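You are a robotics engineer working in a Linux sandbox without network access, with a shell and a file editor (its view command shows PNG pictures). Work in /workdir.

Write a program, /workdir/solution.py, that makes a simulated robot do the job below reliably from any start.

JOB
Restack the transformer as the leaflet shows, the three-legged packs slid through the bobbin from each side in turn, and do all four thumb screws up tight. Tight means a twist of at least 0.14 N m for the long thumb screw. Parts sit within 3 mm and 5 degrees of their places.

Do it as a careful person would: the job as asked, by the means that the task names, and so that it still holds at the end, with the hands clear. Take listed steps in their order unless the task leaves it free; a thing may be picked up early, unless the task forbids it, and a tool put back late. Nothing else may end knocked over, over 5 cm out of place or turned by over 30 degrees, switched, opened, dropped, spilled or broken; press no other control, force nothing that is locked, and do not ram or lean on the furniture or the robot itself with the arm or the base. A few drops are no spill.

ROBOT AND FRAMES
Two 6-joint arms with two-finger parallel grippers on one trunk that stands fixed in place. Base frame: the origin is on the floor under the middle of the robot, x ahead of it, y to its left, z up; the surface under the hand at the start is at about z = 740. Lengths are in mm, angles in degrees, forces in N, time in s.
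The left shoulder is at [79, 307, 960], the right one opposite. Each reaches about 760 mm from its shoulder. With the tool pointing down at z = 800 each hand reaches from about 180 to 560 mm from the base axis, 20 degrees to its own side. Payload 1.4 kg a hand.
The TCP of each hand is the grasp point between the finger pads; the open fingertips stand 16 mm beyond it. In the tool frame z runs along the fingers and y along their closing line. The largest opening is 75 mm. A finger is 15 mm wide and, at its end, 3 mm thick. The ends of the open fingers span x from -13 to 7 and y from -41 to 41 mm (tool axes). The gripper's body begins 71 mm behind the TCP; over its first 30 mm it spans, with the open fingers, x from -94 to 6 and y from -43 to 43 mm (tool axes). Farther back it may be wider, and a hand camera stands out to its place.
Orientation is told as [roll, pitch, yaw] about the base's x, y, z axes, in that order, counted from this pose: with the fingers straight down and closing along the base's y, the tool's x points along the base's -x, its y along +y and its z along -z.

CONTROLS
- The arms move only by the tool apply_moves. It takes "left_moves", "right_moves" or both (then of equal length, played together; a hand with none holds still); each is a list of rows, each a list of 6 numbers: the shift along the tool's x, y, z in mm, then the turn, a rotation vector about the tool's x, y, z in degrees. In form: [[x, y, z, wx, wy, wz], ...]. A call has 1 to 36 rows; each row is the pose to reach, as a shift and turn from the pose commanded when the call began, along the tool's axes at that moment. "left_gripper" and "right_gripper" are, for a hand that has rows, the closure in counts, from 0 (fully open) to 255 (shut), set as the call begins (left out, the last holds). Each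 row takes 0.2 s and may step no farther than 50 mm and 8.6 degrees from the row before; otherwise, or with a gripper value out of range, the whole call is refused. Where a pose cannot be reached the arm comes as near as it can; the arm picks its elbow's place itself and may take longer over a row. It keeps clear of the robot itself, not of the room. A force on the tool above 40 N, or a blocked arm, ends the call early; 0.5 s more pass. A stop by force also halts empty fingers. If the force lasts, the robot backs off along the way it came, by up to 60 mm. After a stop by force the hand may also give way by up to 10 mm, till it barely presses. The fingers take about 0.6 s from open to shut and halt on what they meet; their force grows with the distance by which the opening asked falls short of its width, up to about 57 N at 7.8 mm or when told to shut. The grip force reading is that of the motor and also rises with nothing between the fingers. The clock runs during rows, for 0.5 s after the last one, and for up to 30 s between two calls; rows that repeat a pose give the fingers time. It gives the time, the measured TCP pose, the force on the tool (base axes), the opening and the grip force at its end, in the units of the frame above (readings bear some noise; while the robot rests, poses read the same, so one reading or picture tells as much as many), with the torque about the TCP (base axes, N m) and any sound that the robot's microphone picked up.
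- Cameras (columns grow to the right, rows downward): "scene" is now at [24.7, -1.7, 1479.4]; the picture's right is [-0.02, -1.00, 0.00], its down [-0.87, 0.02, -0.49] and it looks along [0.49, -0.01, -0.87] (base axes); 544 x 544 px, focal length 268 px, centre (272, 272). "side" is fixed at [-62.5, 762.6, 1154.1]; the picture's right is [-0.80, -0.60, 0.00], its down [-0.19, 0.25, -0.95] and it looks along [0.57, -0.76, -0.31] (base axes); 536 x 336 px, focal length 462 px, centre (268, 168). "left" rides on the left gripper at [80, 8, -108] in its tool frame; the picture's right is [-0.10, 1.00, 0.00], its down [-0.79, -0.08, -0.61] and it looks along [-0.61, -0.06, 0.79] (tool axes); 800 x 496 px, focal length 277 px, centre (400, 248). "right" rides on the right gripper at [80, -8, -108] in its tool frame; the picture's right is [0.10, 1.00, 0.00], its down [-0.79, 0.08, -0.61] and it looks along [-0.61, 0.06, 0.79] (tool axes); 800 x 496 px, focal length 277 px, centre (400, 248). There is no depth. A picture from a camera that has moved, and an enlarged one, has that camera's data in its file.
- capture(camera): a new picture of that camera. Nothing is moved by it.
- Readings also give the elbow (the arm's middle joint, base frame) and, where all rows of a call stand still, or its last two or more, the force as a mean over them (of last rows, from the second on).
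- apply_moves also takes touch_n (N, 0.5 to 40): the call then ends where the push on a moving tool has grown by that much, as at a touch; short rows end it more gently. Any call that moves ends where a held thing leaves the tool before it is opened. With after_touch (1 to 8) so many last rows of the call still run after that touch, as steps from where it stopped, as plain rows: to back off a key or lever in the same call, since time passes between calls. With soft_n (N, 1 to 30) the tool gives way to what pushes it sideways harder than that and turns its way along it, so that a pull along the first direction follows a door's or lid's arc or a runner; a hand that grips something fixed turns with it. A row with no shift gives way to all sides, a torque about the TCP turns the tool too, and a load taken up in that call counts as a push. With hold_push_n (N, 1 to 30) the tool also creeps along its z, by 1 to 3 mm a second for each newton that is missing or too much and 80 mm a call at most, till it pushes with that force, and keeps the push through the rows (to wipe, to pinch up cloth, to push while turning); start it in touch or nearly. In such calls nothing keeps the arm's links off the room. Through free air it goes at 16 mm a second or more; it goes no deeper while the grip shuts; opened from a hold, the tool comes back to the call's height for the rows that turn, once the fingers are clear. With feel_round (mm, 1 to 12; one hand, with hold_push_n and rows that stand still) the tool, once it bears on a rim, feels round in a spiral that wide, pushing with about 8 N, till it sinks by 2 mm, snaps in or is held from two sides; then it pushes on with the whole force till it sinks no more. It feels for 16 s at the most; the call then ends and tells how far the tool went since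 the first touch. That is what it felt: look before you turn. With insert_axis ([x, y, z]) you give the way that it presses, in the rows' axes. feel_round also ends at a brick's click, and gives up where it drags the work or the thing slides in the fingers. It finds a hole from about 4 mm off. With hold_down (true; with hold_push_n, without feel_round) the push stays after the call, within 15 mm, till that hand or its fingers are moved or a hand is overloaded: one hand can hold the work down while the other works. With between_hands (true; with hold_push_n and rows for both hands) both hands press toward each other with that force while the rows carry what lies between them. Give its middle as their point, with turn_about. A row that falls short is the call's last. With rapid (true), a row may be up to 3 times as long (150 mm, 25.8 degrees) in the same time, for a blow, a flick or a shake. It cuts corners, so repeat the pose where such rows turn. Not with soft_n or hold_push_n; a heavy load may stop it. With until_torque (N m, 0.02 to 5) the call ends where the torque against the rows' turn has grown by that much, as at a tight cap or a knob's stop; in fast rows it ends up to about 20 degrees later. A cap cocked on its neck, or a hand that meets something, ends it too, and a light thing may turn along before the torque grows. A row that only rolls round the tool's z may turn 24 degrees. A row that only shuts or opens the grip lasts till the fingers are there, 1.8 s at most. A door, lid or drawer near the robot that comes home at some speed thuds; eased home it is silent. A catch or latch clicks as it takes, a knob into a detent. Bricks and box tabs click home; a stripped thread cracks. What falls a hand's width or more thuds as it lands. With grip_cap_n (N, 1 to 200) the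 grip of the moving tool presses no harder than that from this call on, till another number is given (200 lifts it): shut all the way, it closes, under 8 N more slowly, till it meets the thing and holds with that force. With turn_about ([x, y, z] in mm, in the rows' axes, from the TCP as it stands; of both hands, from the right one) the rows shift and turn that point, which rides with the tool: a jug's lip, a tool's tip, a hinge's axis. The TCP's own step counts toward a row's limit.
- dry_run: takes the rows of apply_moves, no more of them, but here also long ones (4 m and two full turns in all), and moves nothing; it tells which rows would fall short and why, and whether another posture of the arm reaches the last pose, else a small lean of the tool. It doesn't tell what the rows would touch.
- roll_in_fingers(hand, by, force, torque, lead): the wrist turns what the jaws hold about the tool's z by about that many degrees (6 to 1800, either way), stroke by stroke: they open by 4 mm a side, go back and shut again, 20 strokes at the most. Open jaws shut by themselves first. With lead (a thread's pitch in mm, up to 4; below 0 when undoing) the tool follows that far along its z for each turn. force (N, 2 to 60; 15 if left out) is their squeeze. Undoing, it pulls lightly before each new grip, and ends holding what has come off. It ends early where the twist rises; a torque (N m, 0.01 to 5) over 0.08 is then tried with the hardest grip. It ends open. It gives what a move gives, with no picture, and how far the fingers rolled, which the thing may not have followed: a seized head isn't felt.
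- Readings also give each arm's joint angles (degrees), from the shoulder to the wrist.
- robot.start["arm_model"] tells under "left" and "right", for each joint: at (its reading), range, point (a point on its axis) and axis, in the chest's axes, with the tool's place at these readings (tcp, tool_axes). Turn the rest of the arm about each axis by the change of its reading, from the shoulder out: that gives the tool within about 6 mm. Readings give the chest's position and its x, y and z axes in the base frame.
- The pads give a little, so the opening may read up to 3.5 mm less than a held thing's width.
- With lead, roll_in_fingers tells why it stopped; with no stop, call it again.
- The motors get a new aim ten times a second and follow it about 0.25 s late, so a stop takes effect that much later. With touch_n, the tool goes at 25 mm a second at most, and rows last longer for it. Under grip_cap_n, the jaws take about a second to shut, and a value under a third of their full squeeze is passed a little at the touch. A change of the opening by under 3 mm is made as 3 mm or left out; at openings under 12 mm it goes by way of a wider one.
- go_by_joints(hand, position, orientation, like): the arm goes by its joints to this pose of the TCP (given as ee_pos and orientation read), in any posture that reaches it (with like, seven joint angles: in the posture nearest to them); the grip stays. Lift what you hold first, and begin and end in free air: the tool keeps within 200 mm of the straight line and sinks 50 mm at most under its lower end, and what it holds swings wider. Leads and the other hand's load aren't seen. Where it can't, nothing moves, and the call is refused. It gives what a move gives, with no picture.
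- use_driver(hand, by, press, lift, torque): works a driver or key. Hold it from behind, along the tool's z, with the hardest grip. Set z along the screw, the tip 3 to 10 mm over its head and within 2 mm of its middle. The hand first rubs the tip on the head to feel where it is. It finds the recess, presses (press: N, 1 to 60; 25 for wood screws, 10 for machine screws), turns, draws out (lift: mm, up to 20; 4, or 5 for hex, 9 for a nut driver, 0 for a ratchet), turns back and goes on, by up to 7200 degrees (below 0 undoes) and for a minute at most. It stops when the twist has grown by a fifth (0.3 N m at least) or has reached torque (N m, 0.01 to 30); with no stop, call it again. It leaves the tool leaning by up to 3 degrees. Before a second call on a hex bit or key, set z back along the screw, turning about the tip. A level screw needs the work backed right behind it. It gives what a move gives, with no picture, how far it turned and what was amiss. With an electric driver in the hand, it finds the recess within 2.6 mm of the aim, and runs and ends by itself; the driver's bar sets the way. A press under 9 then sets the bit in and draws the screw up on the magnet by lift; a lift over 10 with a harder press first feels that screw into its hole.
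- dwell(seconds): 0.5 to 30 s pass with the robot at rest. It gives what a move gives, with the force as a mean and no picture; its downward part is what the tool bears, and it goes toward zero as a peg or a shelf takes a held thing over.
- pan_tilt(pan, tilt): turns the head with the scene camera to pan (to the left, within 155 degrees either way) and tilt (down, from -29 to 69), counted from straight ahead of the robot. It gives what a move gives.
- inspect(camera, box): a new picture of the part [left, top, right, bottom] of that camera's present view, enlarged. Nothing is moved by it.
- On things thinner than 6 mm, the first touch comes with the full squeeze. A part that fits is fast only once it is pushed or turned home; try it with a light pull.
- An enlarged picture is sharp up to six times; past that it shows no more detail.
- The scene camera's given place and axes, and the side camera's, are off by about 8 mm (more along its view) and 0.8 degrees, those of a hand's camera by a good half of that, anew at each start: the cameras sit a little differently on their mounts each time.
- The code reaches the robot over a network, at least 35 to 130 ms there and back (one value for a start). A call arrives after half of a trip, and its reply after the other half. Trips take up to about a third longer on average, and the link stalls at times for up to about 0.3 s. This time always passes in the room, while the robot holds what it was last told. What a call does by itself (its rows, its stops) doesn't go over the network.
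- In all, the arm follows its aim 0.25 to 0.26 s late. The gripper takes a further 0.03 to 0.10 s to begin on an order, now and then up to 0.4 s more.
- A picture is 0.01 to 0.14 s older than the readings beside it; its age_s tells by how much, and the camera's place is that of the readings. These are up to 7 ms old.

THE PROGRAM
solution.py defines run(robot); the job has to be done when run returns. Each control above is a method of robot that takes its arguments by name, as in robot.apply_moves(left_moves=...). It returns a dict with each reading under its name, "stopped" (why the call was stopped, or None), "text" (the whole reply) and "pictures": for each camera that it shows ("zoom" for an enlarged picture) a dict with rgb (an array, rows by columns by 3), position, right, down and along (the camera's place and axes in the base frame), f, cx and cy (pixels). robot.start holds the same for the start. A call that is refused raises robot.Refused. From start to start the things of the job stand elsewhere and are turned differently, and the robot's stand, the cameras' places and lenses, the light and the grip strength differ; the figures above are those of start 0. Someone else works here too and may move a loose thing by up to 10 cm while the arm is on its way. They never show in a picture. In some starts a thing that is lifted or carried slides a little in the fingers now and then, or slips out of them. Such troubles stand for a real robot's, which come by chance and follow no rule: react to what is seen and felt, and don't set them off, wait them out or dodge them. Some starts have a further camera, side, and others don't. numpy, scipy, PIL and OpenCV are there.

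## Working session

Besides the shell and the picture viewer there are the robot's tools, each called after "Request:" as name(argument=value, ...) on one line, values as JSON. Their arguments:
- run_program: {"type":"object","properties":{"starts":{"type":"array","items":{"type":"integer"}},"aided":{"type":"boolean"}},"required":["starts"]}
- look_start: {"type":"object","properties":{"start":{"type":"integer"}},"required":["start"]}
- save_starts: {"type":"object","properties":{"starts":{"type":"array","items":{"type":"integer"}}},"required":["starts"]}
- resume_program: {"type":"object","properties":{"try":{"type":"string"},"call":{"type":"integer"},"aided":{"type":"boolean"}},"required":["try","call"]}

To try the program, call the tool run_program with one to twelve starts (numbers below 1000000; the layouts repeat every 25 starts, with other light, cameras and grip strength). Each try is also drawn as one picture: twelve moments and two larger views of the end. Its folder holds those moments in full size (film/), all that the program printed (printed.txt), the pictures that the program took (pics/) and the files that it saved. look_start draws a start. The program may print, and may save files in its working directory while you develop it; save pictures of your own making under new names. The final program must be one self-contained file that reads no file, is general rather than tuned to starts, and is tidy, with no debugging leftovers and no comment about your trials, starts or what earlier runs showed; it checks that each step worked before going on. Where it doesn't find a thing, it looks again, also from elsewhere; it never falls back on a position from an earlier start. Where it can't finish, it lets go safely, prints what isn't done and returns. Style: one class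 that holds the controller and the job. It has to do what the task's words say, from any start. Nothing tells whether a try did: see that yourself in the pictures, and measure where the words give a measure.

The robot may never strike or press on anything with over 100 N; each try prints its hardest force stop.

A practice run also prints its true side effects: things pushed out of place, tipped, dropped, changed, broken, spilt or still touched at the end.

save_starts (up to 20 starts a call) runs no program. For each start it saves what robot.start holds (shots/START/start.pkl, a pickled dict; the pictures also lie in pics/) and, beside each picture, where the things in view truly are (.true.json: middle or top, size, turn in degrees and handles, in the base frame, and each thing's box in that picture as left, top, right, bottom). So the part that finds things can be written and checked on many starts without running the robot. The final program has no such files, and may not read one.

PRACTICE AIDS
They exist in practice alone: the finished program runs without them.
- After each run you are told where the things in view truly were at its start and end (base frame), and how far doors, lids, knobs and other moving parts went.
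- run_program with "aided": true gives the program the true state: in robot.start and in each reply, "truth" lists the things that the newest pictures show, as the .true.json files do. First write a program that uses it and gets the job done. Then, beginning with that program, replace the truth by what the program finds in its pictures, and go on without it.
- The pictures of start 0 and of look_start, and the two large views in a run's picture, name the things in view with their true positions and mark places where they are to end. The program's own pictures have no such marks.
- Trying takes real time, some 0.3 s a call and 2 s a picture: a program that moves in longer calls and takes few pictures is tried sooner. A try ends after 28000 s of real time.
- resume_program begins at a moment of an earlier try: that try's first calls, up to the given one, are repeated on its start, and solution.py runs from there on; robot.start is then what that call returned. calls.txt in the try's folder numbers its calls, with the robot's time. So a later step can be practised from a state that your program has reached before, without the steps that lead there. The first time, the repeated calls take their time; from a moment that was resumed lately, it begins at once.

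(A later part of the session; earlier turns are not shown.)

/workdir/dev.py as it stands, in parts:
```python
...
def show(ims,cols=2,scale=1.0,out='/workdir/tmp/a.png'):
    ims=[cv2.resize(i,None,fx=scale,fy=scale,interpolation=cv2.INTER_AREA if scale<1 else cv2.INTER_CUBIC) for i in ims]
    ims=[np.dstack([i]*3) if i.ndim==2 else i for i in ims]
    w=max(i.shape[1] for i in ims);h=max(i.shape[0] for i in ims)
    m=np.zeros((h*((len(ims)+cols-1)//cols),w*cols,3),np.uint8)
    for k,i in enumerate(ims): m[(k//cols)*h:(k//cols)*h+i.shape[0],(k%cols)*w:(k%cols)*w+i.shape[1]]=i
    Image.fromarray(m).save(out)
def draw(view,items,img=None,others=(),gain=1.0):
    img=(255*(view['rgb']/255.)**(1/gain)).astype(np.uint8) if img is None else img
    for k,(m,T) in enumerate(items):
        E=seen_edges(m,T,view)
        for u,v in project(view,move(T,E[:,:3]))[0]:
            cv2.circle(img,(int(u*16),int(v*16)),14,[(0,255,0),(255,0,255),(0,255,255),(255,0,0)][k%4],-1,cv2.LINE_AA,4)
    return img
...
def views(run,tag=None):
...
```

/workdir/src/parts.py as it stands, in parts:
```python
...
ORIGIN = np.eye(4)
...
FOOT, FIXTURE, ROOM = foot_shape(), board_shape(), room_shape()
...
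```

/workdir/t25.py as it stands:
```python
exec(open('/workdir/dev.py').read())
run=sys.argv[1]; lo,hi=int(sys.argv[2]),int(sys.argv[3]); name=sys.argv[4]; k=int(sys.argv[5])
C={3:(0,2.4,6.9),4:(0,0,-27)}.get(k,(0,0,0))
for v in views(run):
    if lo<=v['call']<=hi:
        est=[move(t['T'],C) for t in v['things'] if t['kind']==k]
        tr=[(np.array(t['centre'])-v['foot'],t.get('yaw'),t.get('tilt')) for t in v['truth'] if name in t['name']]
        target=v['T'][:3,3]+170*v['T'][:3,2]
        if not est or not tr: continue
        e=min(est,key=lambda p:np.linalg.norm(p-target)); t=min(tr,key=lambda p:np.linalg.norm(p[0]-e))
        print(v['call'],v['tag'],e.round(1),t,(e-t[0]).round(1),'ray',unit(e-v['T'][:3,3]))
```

```bash
cd /workdir; cat runs/019_start0/log.txt | cut -c1-200 | head -230
```

```text
[ 256 c 335 t 441 cpu   0]   options [np.float64(1.3)]
[ 256 c 335 t 441 cpu   0] STEP bracket left 1.3 [ 18.99 409.98 -27.01 -11.21   9.45  81.2 ] [ 13.  52.  79.  39.  65. -69.] [-33.  38.  94.  14.  69. -28.]
[ 265 c 338 t 446 cpu   1]   fixture 0.36 31 [-0.   -0.91 -0.71 -0.02  0.01 -0.02]
[ 265 c 338 t 446 cpu   1]   look bracket 0.77 173 [-3.48 -2.68  0.88  0.52  2.28 -0.53]
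[ 269 c 340 t 449 cpu   1]   look bracket 0.77 171 [-0.19  0.14 -0.15  0.02 -0.67  0.2 ]
[ 271 c 341 t 450 cpu   1]   at pick [-0.51 -0.   -0.5  -0.09 -0.05 -0.03]
[ 278 c 342 t 452 cpu   1]   gripped 1.2 57.4
[ 282 c 344 t 454 cpu   2]   grip 0.52 118 [-2.19  0.25  2.86  0.06 -0.21 -0.05]
[ 289 c 346 t 458 cpu   2]   work 0.61 256 [-0.24 -0.01  1.64 -0.14  0.24  0.22]
[ 289 c 346 t 458 cpu   2]   grip 0.56 110 [ 0.08 -0.04 -0.05 -0.09  0.   -0.06]
[ 292 c 348 t 459 cpu   2]   work 0.62 254 [ 0.65  0.06 -0.87 -0.08  0.29  0.07]
[ 293 c 348 t 459 cpu   2]   grip 0.57 110 [-0.09 -0.   -0.03  0.03 -0.1  -0.01]
[ 293 c 348 t 459 cpu   2]   at [-1.3   0.36  0.35  0.24 -0.36  0.  ] [1.3  0.36 0.52] []
[ 297 c 350 t 462 cpu   2]   work 0.62 256 [-0.21 -0.11 -0.14  0.03 -0.01 -0.  ]
[ 297 c 350 t 462 cpu   2]   grip 0.55 109 [-0.08  0.06  0.24  0.06 -0.03  0.08]
[ 297 c 350 t 462 cpu   2]   at [ 0.88 -0.43  0.57 -0.26 -0.07  0.03] [0.88 0.45 0.6 ] []
[ 301 c 352 t 463 cpu   2]   work 0.62 256 [ 0.06 -0.3  -0.15 -0.02  0.04  0.03]
[ 301 c 352 t 463 cpu   3]   grip 0.56 109 [-0.02 -0.06 -0.07 -0.04 -0.09  0.  ]
[ 301 c 352 t 463 cpu   3]   at [ 0.1   0.01 -0.07  0.18 -0.28 -0.06] [0.1  0.04 0.2 ] []
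[ 301 c 352 t 463 cpu   3]   at [ 0.1   0.01 -0.07  0.18 -0.28 -0.06] [0.1  0.04 0.2 ] []
[ 311 c 356 t 467 cpu   3]   work 0.73 221 [-0.11 -0.38  1.49 -0.18 -0.41 -0.18]
[ 311 c 356 t 467 cpu   3]   TRUTH ['stra 1 22 20 y-90 t0', 'clam 0 23 39 y90 t0']
[ 311 c 356 t 467 cpu   3]   placed bracket 0.44 158 [ 1.28 -0.99  0.  ]
[ 317 c 359 t 472 cpu   3]   at pick [-0.77  0.81 -0.4   0.05  0.12  0.22]
[ 324 c 360 t 474 cpu   3]   gripped 1.2 56.6
[ 339 c 365 t 481 cpu   3]   work 0.61 257 [-0.34 -0.47 -1.5   0.09  0.28 -0.  ]
[ 353 c 368 t 486 cpu   3]   at [-0.21 -0.28  0.43 -0.2  -0.17 -0.06] [0.21 0.31 0.5 ] []
[ 371 c 372 t 489 cpu   3]   work 0.63 247 [ 0.04  0.9   1.35  0.01 -0.19  0.05]
[ 371 c 372 t 489 cpu   3]   TRUTH ['stra 1 22 20 y-90 t0', 'clam -1 23 39 y90 t0']
[ 371 c 372 t 489 cpu   4]   placed bracket 0.43 183 [-0.15 -0.63  0.24]
[ 371 c 372 t 489 cpu   4] CHECKPOINT step9
[ 371 c 372 t 489 cpu   4]   options [np.float64(1.2)]
[ 371 c 372 t 489 cpu   4] STEP bracket right 1.2 [  -2.03 -378.39  -21.48   -0.68   -1.43  111.76] [ -3.  42.  96.  29. 111.  65.] [ 36.  53.  62.  42. 103.  35.]
[ 382 c 376 t 497 cpu   4]   fixture 0.44 48 [ 0.24 -0.43  0.84 -0.02  0.04  0.05]
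[ 382 c 376 t 497 cpu   4]   look bracket 0.74 169 [-2.07 -1.64  0.46 -1.16  3.12 -0.01]
[ 386 c 378 t 499 cpu   4]   look bracket 0.68 157 [ 0.13  0.6  -0.93 -0.24 -0.02  0.15]
[ 388 c 379 t 501 cpu   4]   at pick [-0.43 -0.01 -0.59 -0.02 -0.    0.19]
[ 396 c 380 t 503 cpu   4]   gripped 1.2 57.0
[ 404 c 382 t 505 cpu   5]   grip 0.52 104 [ 0.14 -0.35  0.79 -0.09  0.04 -0.17]
[ 412 c 384 t 508 cpu   5]   work 0.71 236 [-0.05 -0.55  1.15 -0.19  0.79 -0.02]
[ 412 c 384 t 508 cpu   5]   grip 0.59 102 [ 0.16 -0.01  0.11  0.08  0.18  0.12]
[ 416 c 386 t 510 cpu   5]   work 0.68 211 [-0.36  0.49 -0.44 -0.02 -0.07 -0.  ]
[ 416 c 386 t 510 cpu   5]   grip 0.59 100 [ 0.03  0.01 -0.25  0.03 -0.08 -0.01]
[ 416 c 386 t 510 cpu   5]   at [-0.29 -0.59  0.57 -0.03 -0.03 -0.1 ] [0.29 0.64 0.58] []
[ 445 c 391 t 517 cpu   5]   work 0.67 190 [-0.45  0.6   0.13 -0.02 -0.02  0.05]
[ 445 c 391 t 517 cpu   5]   grip 0.65 102 [-0.08  0.   -0.17 -0.05 -0.33 -0.1 ]
[ 445 c 391 t 517 cpu   5]   at [ 0.81 -0.67 -0.02  0.27 -0.37  0.04] [0.81 0.68 0.19] []
[ 477 c 396 t 523 cpu   6]   work 0.69 187 [-0.13  0.5   0.12  0.08  0.01  0.04]
[ 477 c 396 t 523 cpu   6]   grip 0.55 102 [ 0.02 -0.    0.03  0.06  0.06  0.01]
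[ 477 c 396 t 523 cpu   6]   at [ 1.94  0.88 -0.02  0.15 -0.22 -0.03] [1.94 0.89 0.12] []
[ 491 c 398 t 525 cpu   6]   work 0.73 191 [ 0.7  -0.92 -0.16 -0.06 -0.   -0.03]
[ 491 c 398 t 525 cpu   6]   grip 0.51 102 [ 0.   -0.02  0.18  0.06  0.11 -0.  ]
[ 491 c 398 t 525 cpu   6]   at [-1.03  0.66 -0.11 -0.1   0.1  -0.01] [1.03 0.67 0.16] []
[ 491 c 398 t 525 cpu   6]   at [-1.03  0.66 -0.11 -0.1   0.1  -0.01] [1.03 0.67 0.16] []
[ 508 c 402 t 529 cpu   6]   work 0.73 181 [ 0.03  0.85  1.96  0.21 -0.16  0.18]
[ 508 c 402 t 529 cpu   6]   TRUTH ['stra 0 -22 28 y-91 t0', 'clam 0 -24 39 y-90 t0']
[ 508 c 402 t 529 cpu   7]   placed bracket 0.46 158 [-0.18  0.26 -0.09]
[ 508 c 402 t 529 cpu   7] CHECKPOINT step10
[ 509 c 402 t 529 cpu   7]   options [np.float64(4.7), np.float64(3.0), np.float64(7.9)]
[ 509 c 402 t 529 cpu   7] STEP thumb screw right 3.0 [ 124.25  -50.29  -12.73  101.54   12.39 -134.09] [27. 68. 53. 18. 97. 12.] [  46.   65.   43.   63.  119. -105.]
[ 515 c 405 t 534 cpu   7]   fixture 0.72 32 [ 0.72  0.    1.31 -0.   -0.01  0.  ]
[ 515 c 405 t 534 cpu   8]   look thumb screw 0.67 45 [-3.19  0.6   2.11 -0.67  1.37  1.92]
[ 518 c 407 t 536 cpu   8]   look thumb screw 0.6 40 [-5.59 -1.73  0.57 -1.19  2.58  2.16]
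[ 524 c 410 t 541 cpu   8]   at pick [-0.29  0.28 -0.32  0.05 -0.02 -0.01]
[ 527 c 411 t 543 cpu   8]   gripped 16.0 56.8
[ 532 c 413 t 544 cpu   8]   grip 0.55 29 [ 0.37 -0.51 -0.81 -0.05 -1.05 -0.28]
[ 545 c 415 t 550 cpu   9]   work 0.83 109 [ 0.4  -0.08  3.12 -0.08  0.18  0.21]
[ 546 c 416 t 550 cpu   9]   scene 0.47 173 [-0.07 -0.11  0.    0.    0.   -0.  ]
[ 546 c 416 t 550 cpu   9]   grip 0.51 39 [ 0.04  0.02 -0.26  0.27 -0.12 -0.42]
[ 575 c 420 t 556 cpu   9]   work 0.83 104 [-0.31  0.75 -0.18  0.02  0.03 -0.05]
[ 578 c 421 t 556 cpu   9]   scene 0.46 163 [-0.    0.09  0.    0.    0.   -0.  ]
[ 578 c 421 t 556 cpu   9]   grip 0.49 40 [-0.11 -0.01  0.13 -0.    0.27 -0.  ]
[ 578 c 421 t 556 cpu   9]   at [ 0.42 -1.28  0.99 -0.22 -0.6  -0.36] [1.04 1.51 0.99] []
[ 627 c 426 t 562 cpu   9]   work 0.78 96 [-2.87  3.09 -0.89  0.07  0.16  0.4 ]
[ 629 c 427 t 562 cpu  10]   scene 0.44 168 [0.05 0.07 0.   0.   0.   0.03]
[ 630 c 427 t 562 cpu  10]   grip 0.41 39 [-0.11 -0.05 -0.94 -0.11 -2.4  -0.07]
[ 630 c 427 t 562 cpu  10]   at [ 5.43 -4.43  3.51  0.6   0.57 -0.54] [5.02 3.99 3.52] []
[ 666 c 432 t 569 cpu  10]   work 0.75 94 [ 1.25 -2.18 -0.57 -0.05  0.05 -0.21]
[ 668 c 433 t 569 cpu  10]   scene 0.45 148 [ 0.04 -0.01  0.    0.    0.   -0.02]
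[ 668 c 433 t 569 cpu  10]   grip 0.41 41 [ 0.12 -0.01  0.34  0.01  0.01  0.  ]
[ 668 c 433 t 569 cpu  10]   at [ 1.65 -0.52  4.18 -0.67 -1.14  0.17] [2.85 1.22 4.19] []
[ 712 c 438 t 576 cpu  10]   work 0.75 92 [-0.52  0.94  0.32  0.03  0.07  0.12]
[ 714 c 439 t 576 cpu  10]   scene 0.45 150 [ 0.05 -0.04  0.    0.    0.   -0.01]
[ 715 c 439 t 576 cpu  11]   grip 0.43 41 [-1.02  0.11  1.04 -0.03 -3.71 -0.03]
[ 715 c 439 t 576 cpu  11]   at [ 2.93 -2.37  2.31  0.84  1.98 -0.11] [1.48 1.75 2.35] []
[ 728 c 441 t 578 cpu  11]   work 0.75 74 [ 0.82 -1.31 -0.01 -0.02  0.01 -0.28]
[ 730 c 442 t 578 cpu  11]   scene 0.31 139 [-0.01 -0.19  0.    0.    0.    0.01]
[ 730 c 442 t 578 cpu  11]   grip 0.38 47 [-1.64 -0.43  1.72  0.18 -1.63  0.15]
[ 730 c 442 t 578 cpu  11]   at [ 0.56 -1.63 10.54 -1.28 -2.15 -0.33] [ 2.8   2.98 10.6 ] []
[ 771 c 447 t 585 cpu  11]   work 0.52 72 [-1.55  0.9   0.14  0.01  0.02  0.31]
[ 774 c 448 t 585 cpu  12]   scene 0.4 143 [-0.03 -0.03  0.    0.    0.   -0.02]
[ 774 c 448 t 585 cpu  12]   grip 0.35 86 [ -0.14  -0.72  -0.82   0.67 -11.75   0.77]
[ 774 c 448 t 585 cpu  12]   at [ 3.79 -3.15  1.82 -0.91 -1.21 -0.52] [5.06 4.11 1.84] []
[ 822 c 453 t 592 cpu  12]   work 0.77 80 [ 1.11 -0.27 -0.03 -0.   -0.01 -0.22]
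[ 825 c 454 t 592 cpu  12]   scene 0.37 138 [-0.06  0.01  0.    0.    0.   -0.  ]
[ 825 c 454 t 592 cpu  12]   grip 0.46 42 [-1.29 -0.46  1.24  0.22 -1.66  0.2 ]
[ 825 c 454 t 592 cpu  12]   at [ 0.17 -1.51  0.66  0.63  0.26 -0.17] [0.1  1.05 0.66] []
[ 877 c 459 t 599 cpu  13]   work 0.76 77 [ 0.46 -0.3   0.52 -0.02 -0.02  0.06]
[ 879 c 460 t 599 cpu  13]   scene 0.35 140 [-0.06 -0.04  0.    0.    0.   -0.02]
[ 879 c 460 t 599 cpu  13]   grip 0.42 43 [-0.    0.05 -0.17 -0.02 -0.53 -0.02]
[ 879 c 460 t 599 cpu  13]   at [ 0.7  -0.89  0.83  0.34  0.04 -0.19] [0.67 0.64 0.83] []
[ 891 c 462 t 601 cpu  13]   work 0.75 69 [ 0.6  -1.2  -1.03 -0.04  0.01 -0.1 ]
[ 894 c 463 t 601 cpu  13]   scene 0.3 136 [-0.05 -0.12  0.    0.    0.   -0.02]
[ 894 c 463 t 601 cpu  13]   grip 0.41 74 [-0.17 -0.02  0.48  0.15 -3.85  0.18]
[ 894 c 463 t 601 cpu  13]   at [ 0.85 -0.12  8.33  1.22  2.07  0.07] [1.32 1.15 8.38] []
[ 937 c 468 t 608 cpu  14]   work 0.73 48 [ 0.31  0.5   0.41  0.02 -0.01 -0.05]
[ 939 c 469 t 608 cpu  14]   scene 0.21 126 [-0.16 -0.45 -0.    0.    0.   -0.03]
[ 939 c 469 t 608 cpu  14]   grip 0.48 72 [-0.41  0.04 -0.02 -0.17 -0.39 -0.2 ]
[ 939 c 469 t 608 cpu  14]   at [-1.29 -1.43  0.69 -0.55  0.46  0.04] [1.77 2.   0.69] []
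[ 991 c 474 t 614 cpu  14]   work 0.75 40 [-0.52  1.1   0.14  0.02  0.    0.14]
[ 994 c 475 t 614 cpu  14]   scene 0.21 125 [-0.17 -0.45 -0.    0.    0.   -0.03]
[ 994 c 475 t 614 cpu  14]   grip 0.47 80 [-0.12  0.11 -0.21 -0.28 -0.98 -0.34]
[ 994 c 475 t 614 cpu  14]   at [ 0.44 -2.23  0.65 -0.32  0.61 -0.15] [0.2  2.57 0.66] []
[1048 c 480 t 621 cpu  14]   work 0.73 60 [ 0.27 -1.09  0.44 -0.02 -0.02 -0.21]
[1051 c 481 t 621 cpu  14]   scene 0.18 121 [-0.17  0.34 -0.    0.    0.   -0.01]
[1051 c 481 t 621 cpu  14]   grip 0.55 77 [-0.01  0.   -0.04 -0.12 -0.41 -0.14]
[1051 c 481 t 621 cpu  14]   at [0.54 3.93 0.15 1.01 0.18 0.02] [0.41 4.99 0.16] []
[1067 c 483 t 623 cpu  15]   work 0.69 42 [-0.18 -0.47 -0.15 -0.02  0.01  0.03]
[1069 c 484 t 623 cpu  15]   scene 0.11 114 [-0.17  0.08 -0.   -0.   -0.    0.01]
[1069 c 484 t 623 cpu  15]   grip 0.44 101 [-1.09  0.05  0.49  0.01 -4.3   0.  ]
[1069 c 484 t 623 cpu  15]   at [ 4.36  0.63  6.08  2.22  1.28 -0.22] [3.43 2.95 6.14] []
[1103 c 489 t 630 cpu  15]   work 0.79 29 [-0.77  1.06  0.06  0.03  0.01  0.05]
[1105 c 490 t 630 cpu  15]   scene 0.07 103 [-0.22  0.45 -0.    0.   -0.   -0.02]
[1105 c 490 t 630 cpu  15]   grip 0.48 93 [ 0.14 -0.03 -0.12  0.11  0.28  0.15]
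[1105 c 490 t 630 cpu  15]   at [ 0.92  0.06  0.11  0.2  -0.2   0.04] [1.12 0.27 0.11] []
[1118 c 493 t 633 cpu  16]   work 0.71 45 [ 0.27 -0.72  0.26 -0.01 -0.03 -0.07]
[1120 c 494 t 633 cpu  16]   scene 0.05 113 [-0.21 -0.48 -0.   -0.   -0.    0.03]
[1120 c 494 t 633 cpu  16]   grip 0.45 100 [ 0.02  0.02  0.01 -0.01  0.15 -0.01]
[1120 c 494 t 633 cpu  16]   at [ 0.32  0.42 -0.75 -0.38  0.05 -0.01] [0.28 0.14 0.75] []
[1130 c 496 t 635 cpu  16]   work 0.71 29 [ 0.1  -0.48 -0.09 -0.02 -0.    0.01]
[1133 c 497 t 635 cpu  16]   scene 0.05 112 [-0.22 -0.56 -0.   -0.   -0.    0.04]
[1133 c 497 t 635 cpu  16]   grip 0.44 110 [-0.31  0.1  -0.12 -0.3  -0.69 -0.44]
[1133 c 497 t 635 cpu  16]   at [ 2.17 -0.85  5.65 -0.9  -1.21 -0.18] [3.43 1.79 5.67] []
[1164 c 502 t 642 cpu  16]   work 0.75 31 [-1.41  1.57  0.04  0.03  0.02  0.22]
[1166 c 503 t 642 cpu  16]   scene 0.06 112 [-0.21 -0.32 -0.   -0.   -0.    0.  ]
[1166 c 503 t 642 cpu  16]   grip 0.44 101 [-0.08 -0.03  0.09 -0.14 -0.42 -0.2 ]
[1166 c 503 t 642 cpu  16]   at [ 0.74 -0.61 -0.46  0.09  1.25  0.05] [0.57 0.54 0.45] []
[1174 c 505 t 644 cpu  17]   work 0.73 45 [ 1.39 -0.15  0.51  0.02 -0.04 -0.13]
[1176 c 506 t 644 cpu  17]   scene 0.04 108 [-0.22 -0.35 -0.   -0.   -0.    0.02]
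[1176 c 506 t 644 cpu  17]   grip 0.45 108 [-0.1  -0.01  0.09 -0.08 -0.06 -0.11]
[1176 c 506 t 644 cpu  17]   at [-0.78 -1.66  5.34 -0.72 -0.67 -0.27] [0.29 2.42 5.35] []
[1176 c 506 t 644 cpu  17] TROUBLE a screw doesn't go into its hole ['woun 0 1 17 y90 t0', 'stra 0 22 4 y-90 t0', 'thre 0 -5 4 y-90 t0', 'stra 0 -22 12 y-90 t0', 'thre 0 6 12 y90 t0', 'stra 1 23 20 y-
[1195 c 510 t 648 cpu  17]   grip 0.52 69 [ 0.56  0.09  1.29 -0.34  3.44 -0.45]
[1212 c 512 t 653 cpu  18]   grip 0.4 91 [ -1.85   0.05  -3.52   0.18 -21.21   0.38]
[1250 c 526 t 664 cpu  18] survey 0.6580611299363096 [-0.63  0.04  0.01 -0.07 -0.02 -0.09]
[1250 c 526 t 664 cpu  19]   refit thumb screw 1.0 0.68 [ 0.28 -0.16 -0.43  0.27 -0.24  0.4 ]
[1250 c 526 t 664 cpu  19]   refit thumb screw 1.0 0.18 [ 7.18  1.91 -0.08 -0.08 -0.05 -1.95]
[1251 c 526 t 664 cpu  19]   refit thumb screw 1.0 0.58 [ 0.04 -0.18 -0.19  1.74 -0.05 -2.17]
[1253 c 526 t 664 cpu  22]   found thumb screw 0.63 [-110.4   -87.2   -13.05 -107.61   26.77  114.72]
[1254 c 526 t 664 cpu  22]   options [np.float64(4.5), np.float64(1.5)]
[1254 c 526 t 664 cpu  22] STEP thumb screw right 1.5 [-110.4   -87.2   -13.05 -107.61   26.77  114.72] [  50.   41.  107.   27.  110. -101.] [ 33.  36. 111. -32.  91.   3.]
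[1266 c 529 t 675 cpu  22]   fixture 0.56 113 [-0.56 -1.32  0.08  0.    0.01  0.01]
[1266 c 529 t 675 cpu  23]   look thumb screw 0.72 131 [-1.04  3.19  0.74 -0.03 -0.05 -0.64]
[1269 c 531 t 678 cpu  23]   look thumb screw 0.6 134 [ 0.05 -0.66 -0.29 -0.33 -0.74  1.56]
[1271 c 532 t 679 cpu  23]   at pick [-0.07 -0.75 -0.33 -0.16  0.13  0.12]
[1278 c 533 t 681 cpu  23]   gripped 16.4 57.3
[1285 c 535 t 683 cpu  23]   grip 0.56 107 [ 0.5   0.28 -0.09 -0.39 -3.68  0.74]
[1304 c 537 t 689 cpu  24]   work 0.86 4 [ 0.    0.3   0.47  0.04  0.03 -0.03]
[1304 c 538 t 689 cpu  24]   scene 0.63 186 [ 0.52  0.14  0.   -0.    0.    0.07]
[1305 c 538 t 689 cpu  24]   grip 0.53 107 [ 0.05  0.04  0.01  0.07 -0.36 -0.12]
[1312 c 541 t 693 cpu  24]   work 0.68 12 [-0.15  0.36 -0.19 -0.05 -0.01  0.02]
[1313 c 542 t 693 cpu  24]   scene 0.64 188 [ 0.05  0.01  0.   -0.    0.    0.  ]
[1313 c 542 t 693 cpu  24]   grip 0.57 108 [ 0.01 -0.   -0.03  0.04 -0.19 -0.07]
[1313 c 542 t 693 cpu  24]   at [ 0.83 -0.71  0.87  0.25 -0.06 -0.34] [0.9  0.53 0.87] []
[1321 c 546 t 698 cpu  24]   work 0.77 24 [-0.36 -0.2  -0.49  0.05  0.09 -0.08]
[1323 c 547 t 698 cpu  24]   scene 0.64 188 [ 0.   -0.01  0.    0.    0.    0.01]
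[1323 c 547 t 698 cpu  24]   grip 0.57 107 [ 0.02  0.01  0.    0.03 -0.03 -0.06]
[1323 c 547 t 698 cpu  24]   at [ 0.15  0.13  0.51 -0.1  -0.23 -0.04] [0.38 0.06 0.51] []
[1331 c 549 t 699 cpu  24]   work 0.84 24 [-0.61  0.32 -0.09  0.11  0.12 -0.08]
[1333 c 550 t 699 cpu  24]   scene 0.65 186 [ 0.04  0.03 -0.   -0.    0.   -0.  ]
[1333 c 550 t 699 cpu  24]   grip 0.58 99 [-0.05 -0.02 -0.01  0.05 -0.09 -0.09]
[1333 c 550 t 699 cpu  24]   at [ 2.16  1.34  3.33  0.4  -0.82  0.17] [3.02 1.76 3.34] []
[1348 c 555 t 706 cpu  25]   work 0.87 23 [ 0.72 -0.47  0.59 -0.04 -0.01 -0.01]
[1349 c 556 t 706 cpu  25]   scene 0.65 186 [-0.04 -0.01 -0.   -0.    0.   -0.01]
[1349 c 556 t 706 cpu  25]   grip 0.55 103 [ 0.04  0.02 -0.04  0.03 -0.04 -0.05]
[1349 c 556 t 706 cpu  25]   at [-0.97  0.14 -1.43  0.04 -0.06 -0.07] [0.93 0.18 1.43] []
[1354 c 559 t 710 cpu  25]   work 0.81 23 [ 0.21  0.22 -0.31 -0.15 -0.06  0.07]
[1355 c 560 t 710 cpu  25]   scene 0.63 188 [-0.01  0.    0.   -0.    0.   -0.01]
[1355 c 560 t 710 cpu  25]   grip 0.57 107 [-0.06  0.01 -0.03  0.02 -0.03 -0.03]
[1355 c 560 t 710 cpu  25]   at [ 0.18 -0.12  1.18 -0.04 -0.25  0.13] [0.44 0.16 1.18] []
[1364 c 562 t 711 cpu  25]   work 0.8 34 [-0.33  0.45 -0.48  0.02  0.09 -0.07]
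[1365 c 563 t 711 cpu  25]   scene 0.65 185 [ 0.04  0.02 -0.   -0.    0.    0.01]
[1365 c 563 t 711 cpu  25]   grip 0.56 98 [ 0.06 -0.01 -0.03  0.05  0.02 -0.09]
[1365 c 563 t 711 cpu  25]   at [ 1.82  0.61  3.48  0.24 -0.84  0.06] [2.71 0.86 3.49] []
[1379 c 568 t 718 cpu  25]   work 0.79 29 [ 0.56 -0.49  0.48  0.   -0.   -0.04]
[1380 c 569 t 718 cpu  25]   scene 0.64 187 [-0.03 -0.01 -0.   -0.    0.   -0.  ]
[1380 c 569 t 718 cpu  25]   grip 0.55 104 [-0.01 -0.01 -0.02  0.01  0.03 -0.01]
[1380 c 569 t 718 cpu  25]   at [-0.49 -0.27 -0.76  0.07  0.31 -0.23] [0.81 0.23 0.76] []
[1384 c 571 t 720 cpu  25]   work 0.86 21 [-0.55  0.62  0.09  0.07  0.05 -0.02]
[1385 c 572 t 720 cpu  25]   scene 0.64 188 [-0.    0.01 -0.   -0.    0.    0.  ]
[1385 c 572 t 720 cpu  25]   grip 0.55 103 [-0.    0.01 -0.04  0.   -0.02 -0.01]
[1385 c 572 t 720 cpu  25]   at [ 0.48 -0.52 -0.76 -0.22 -0.07  0.35] [0.56 0.75 0.76] []
[1391 c 575 t 723 cpu  26]   work 0.8 25 [ 0.5  -0.31 -0.17 -0.12 -0.07  0.05]
[1392 c 576 t 723 cpu  26]   scene 0.65 187 [ 0.   -0.01  0.   -0.    0.   -0.  ]
[1392 c 576 t 723 cpu  26]   grip 0.52 106 [ 0.04 -0.02 -0.   -0.01  0.09  0.02]
[1392 c 576 t 723 cpu  26]   at [-0.03  0.43 -0.09 -0.13  0.18 -0.36] [0.21 0.33 0.09] []
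[1398 c 578 t 725 cpu  26]   work 0.74 49 [-0.23  0.67 -0.29  0.1   0.14 -0.07]
[1399 c 579 t 725 cpu  26]   scene 0.64 185 [-0.    0.01 -0.   -0.    0.    0.01]
[1400 c 579 t 725 cpu  26]   grip 0.51 89 [-0.02 -0.    0.02  0.02 -0.06 -0.03]
[1400 c 579 t 725 cpu  26]   at [-0.1  -1.69 -0.85 -0.27 -0.26  0.09] [0.17 1.98 0.85] []
[1408 c 580 t 726 cpu  26]   at [ 0.9  -0.51  0.25 -0.45 -0.02 -0.06] [0.92 0.99 0.25] []
[1419 c 581 t 728 cpu  26]   at [ 0.59 -1.18 -0.32 -0.23 -0.03 -0.38] [0.62 1.42 0.32] []
[1431 c 584 t 730 cpu  26]   work 0.0 None [0. 0. 0. 0. 0. 0.]
[1431 c 584 t 730 cpu  26] TROUBLE the foot doesn't show in the right hand's picture ['woun 0 1 17 y91 t0', 'stra 0 22 4 y-90 t0', 'thre 0 -5 4 y-90 t0', 'stra 0 -22 12 y-90 t0', 'thre 0 6 12 y90 t0',
[1431 c 584 t 730 cpu  26] Traceback (most recent call last):
  File "solution.py", line 1870, in run
    main(job)
    ~~~~^^^^^
  File "solution.py", line 1885, in main
    job.do_step(steps[k])
    ~~~~~~~~~~~^^^^^^^^^^
  File "solution.py", line 1700, in do_step
    self.recover()
    ~~~~~~~~~~~~^^
  File "solution.py", line 1692, in recover
    self.survey()
    ~~~~~~~~~~~^^
  File "solution.py", line 1162, in survey
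    self.park(hand)
    ~~~~~~~~~^^^^^^
  File "solution.py", line 1050, in park
    self.travel(hand, rest, 25)
    ~~~~~~~~~~~^^^^^^^^^^^^^^^^
  File "solution.py", line 1044, in travel
    self.swing(hand, *self.route(hand, self.joints_for(hand, T), margin))
    ~~~~~~~~~~^^^^^^^^^^^^^^^^^^^^^^^^^^^^^^^^^^^^^^^^^^^^^^^^^^^^^^^^^^^
  File "solution.py", line 947, in swing
    if not self.follow(hand, path[1:] + path[-1:]):
           ~~~~~~~~~~~^^^^^^^^^^^^^^^^^^^^^^^^^^^^
  File "solution.py", line 912, in follow
```

```bash
cd /workdir && python3 - <<'EOF'
exec(open('/workdir/dev.py').read())
V=[v for v in views('019_start0') if v['call'] in (405,407,416,421,538,547,579)]
ims=[]
for v in V:
    if v['tag']=='scene' and v['call'] not in (421,547): continue
    if v['tag']=='work' and v['call'] in (416,): continue
    items=[(FOOT,ORIGIN)]+[(KINDS[t['kind']],t['T']) for t in v['things'] if t['kind']==4]
    img=draw(v,items,gain=1.4)
    cv2.putText(img,'%s %d'%(v['tag'],v['call']),(5,20),0,0.6,(255,255,0),2)
    ims.append(img)
show(ims,2,0.9)
EOF
python3 t25.py 019_start0 403 584 screw 4 | grep -v scene | head -50
```

```text
405 look [145.9 -42.6 -20.1] (array([149., -43., -20.]), -26.0, 72) [-3.1  0.4 -0.1] ray [ 0.85  0.29 -0.44]
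407 look [139.6 -43.6 -20.6] (array([149., -43., -20.]), -26.0, 72) [-9.4 -0.6 -0.6] ray [ 0.88  0.31 -0.36]
416 work [ 25.6 -22.2  82.8] (array([ 26., -22.,  74.]), 133.0, 3) [-0.4 -0.2  8.8] ray [ 0.02 -0.05 -1.  ]
421 work [ 28.2 -23.4  74. ] (array([ 27., -22.,  65.]), 132.0, 5) [ 1.2 -1.4  9. ] ray [ 0.03 -0.07 -1.  ]
427 work [ 32.7 -26.1  73.5] (array([ 29., -23.,  65.]), 132.0, 11) [ 3.7 -3.1  8.5] ray [ 0.04 -0.07 -1.  ]
433 work [ 29.7 -22.8  74.2] (array([ 28., -21.,  65.]), 133.0, 6) [ 1.7 -1.8  9.2] ray [ 0.07 -0.09 -0.99]
439 work [ 29.5 -24.   72.3] (array([ 28., -22.,  65.]), 133.0, 9) [ 1.5 -2.   7.3] ray [ 0.06 -0.09 -0.99]
442 work [ 29.1 -24.2  72.6] (array([ 27., -22.,  65.]), 133.0, 7) [ 2.1 -2.2  7.6] ray [ 0.13 -0.13 -0.98]
448 work [ 31.9 -25.6  71.8] (array([ 28., -23.,  65.]), 132.0, 11) [ 3.9 -2.6  6.8] ray [ 0.12 -0.12 -0.99]
454 work [ 27.5 -23.2  70.7] (array([ 27., -22.,  65.]), 133.0, 7) [ 0.5 -1.2  5.7] ray [ 0.11 -0.11 -0.99]
460 work [ 28.2 -22.7  70.8] (array([ 27., -22.,  65.]), 133.0, 7) [ 1.2 -0.7  5.8] ray [ 0.12 -0.12 -0.99]
463 work [ 27.4 -21.6  70.4] (array([ 27., -21.,  65.]), 134.0, 6) [ 0.4 -0.6  5.4] ray [ 0.13 -0.13 -0.98]
469 work [ 26.  -23.7  70.7] (array([ 26., -23.,  65.]), 133.0, 5) [-0.  -0.7  5.7] ray [ 0.16 -0.16 -0.97]
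475 work [ 27.6 -24.4  70.7] (array([ 27., -23.,  65.]), 133.0, 8) [ 0.6 -1.4  5.7] ray [ 0.17 -0.16 -0.97]
481 work [ 28.  -17.6  70.2] (array([ 28., -17.,  65.]), 134.0, 7) [-0.  -0.6  5.2] ray [ 0.19 -0.14 -0.97]
484 work [ 31.3 -20.3  68.1] (array([ 30., -19.,  65.]), 133.0, 11) [ 1.3 -1.3  3.1] ray [ 0.22 -0.15 -0.96]
490 work [ 28.5 -21.8  70.1] (array([ 27., -20.,  66.]), 134.0, 8) [ 1.5 -1.8  4.1] ray [ 0.24 -0.18 -0.95]
494 work [ 27.8 -21.8  69.2] (array([ 26., -20.,  65.]), 134.0, 8) [ 1.8 -1.8  4.2] ray [ 0.23 -0.19 -0.95]
497 work [ 30.2 -23.3  67.7] (array([ 27., -22.,  65.]), 133.0, 11) [ 3.2 -1.3  2.7] ray [ 0.26 -0.2  -0.94]
503 work [ 27.6 -22.6  69.5] (array([ 24., -21.,  66.]), 133.0, 13) [ 3.6 -1.6  3.5] ray [ 0.23 -0.18 -0.96]
506 work [ 27.  -24.   67.3] (array([ 24., -21.,  65.]), 133.0, 11) [ 3.  -3.   2.3] ray [ 0.26 -0.2  -0.94]
526 notice [-86.6 -99.9 -14.8] (array([ -87., -100.,  -13.]), 64.0, 91) [ 0.4  0.1 -1.8] ray [ 0.48 -0.08 -0.88]
529 look [-87.8 -96.9 -14.8] (array([ -87., -100.,  -13.]), 64.0, 91) [-0.8  3.1 -1.8] ray [-0.03 -0.03 -1.  ]
531 look [-87.4 -97.  -14.5] (array([ -87., -100.,  -13.]), 64.0, 91) [-0.4  3.  -1.5] ray [-0.02 -0.03 -1.  ]
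538 work [ 24.2 -24.9  83.4] (array([ 21., -27.,  84.]), -134.0, 7) [ 3.2  2.1 -0.6] ray [ 0.83  0.55 -0.11]
542 work [ 28.4 -22.6  73.9] (array([ 25., -24.,  74.]), -134.0, 7) [ 3.4  1.4 -0.1] ray [ 0.83  0.55 -0.11]
547 work [ 27.8 -21.9  70.5] (array([ 24., -23.,  70.]), -134.0, 7) [3.8 1.1 0.5] ray [ 0.83  0.55 -0.11]
550 work [ 30.  -20.5  65.3] (array([ 26., -23.,  65.]), -134.0, 6) [4.  2.5 0.3] ray [ 0.83  0.55 -0.1 ]
556 work [ 26.6 -21.8  68.6] (array([ 23., -24.,  69.]), -134.0, 7) [ 3.6  2.2 -0.4] ray [ 0.83  0.55 -0.11]
560 work [ 27.8 -22.1  71.2] (array([ 24., -24.,  71.]), -134.0, 7) [3.8 1.9 0.2] ray [ 0.83  0.55 -0.11]
563 work [ 29.7 -21.3  65.5] (array([ 26., -23.,  65.]), -134.0, 7) [3.7 1.7 0.5] ray [ 0.83  0.55 -0.1 ]
569 work [ 26.9 -22.2  69.2] (array([ 23., -24.,  69.]), -134.0, 8) [3.9 1.8 0.2] ray [ 0.83  0.55 -0.12]
572 work [ 28.  -22.6  69.2] (array([ 25., -25.,  69.]), -134.0, 8) [3.  2.4 0.2] ray [ 0.82  0.56 -0.11]
576 work [ 27.4 -21.6  69.9] (array([ 24., -23.,  69.]), -134.0, 8) [3.4 1.4 0.9] ray [ 0.83  0.55 -0.12]
579 work [ 27.5 -23.8  61.2] (array([ 24., -26.,  61.]), -134.0, 8) [3.5 2.2 0.2] ray [ 0.83  0.55 -0.11]
584 nofoot [ 28.1 -23.2  49. ] (array([ 41., -33.,   8.]), -108.0, 59) [-12.9   9.8  41. ] ray [ 0.8   0.52 -0.3 ]
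```

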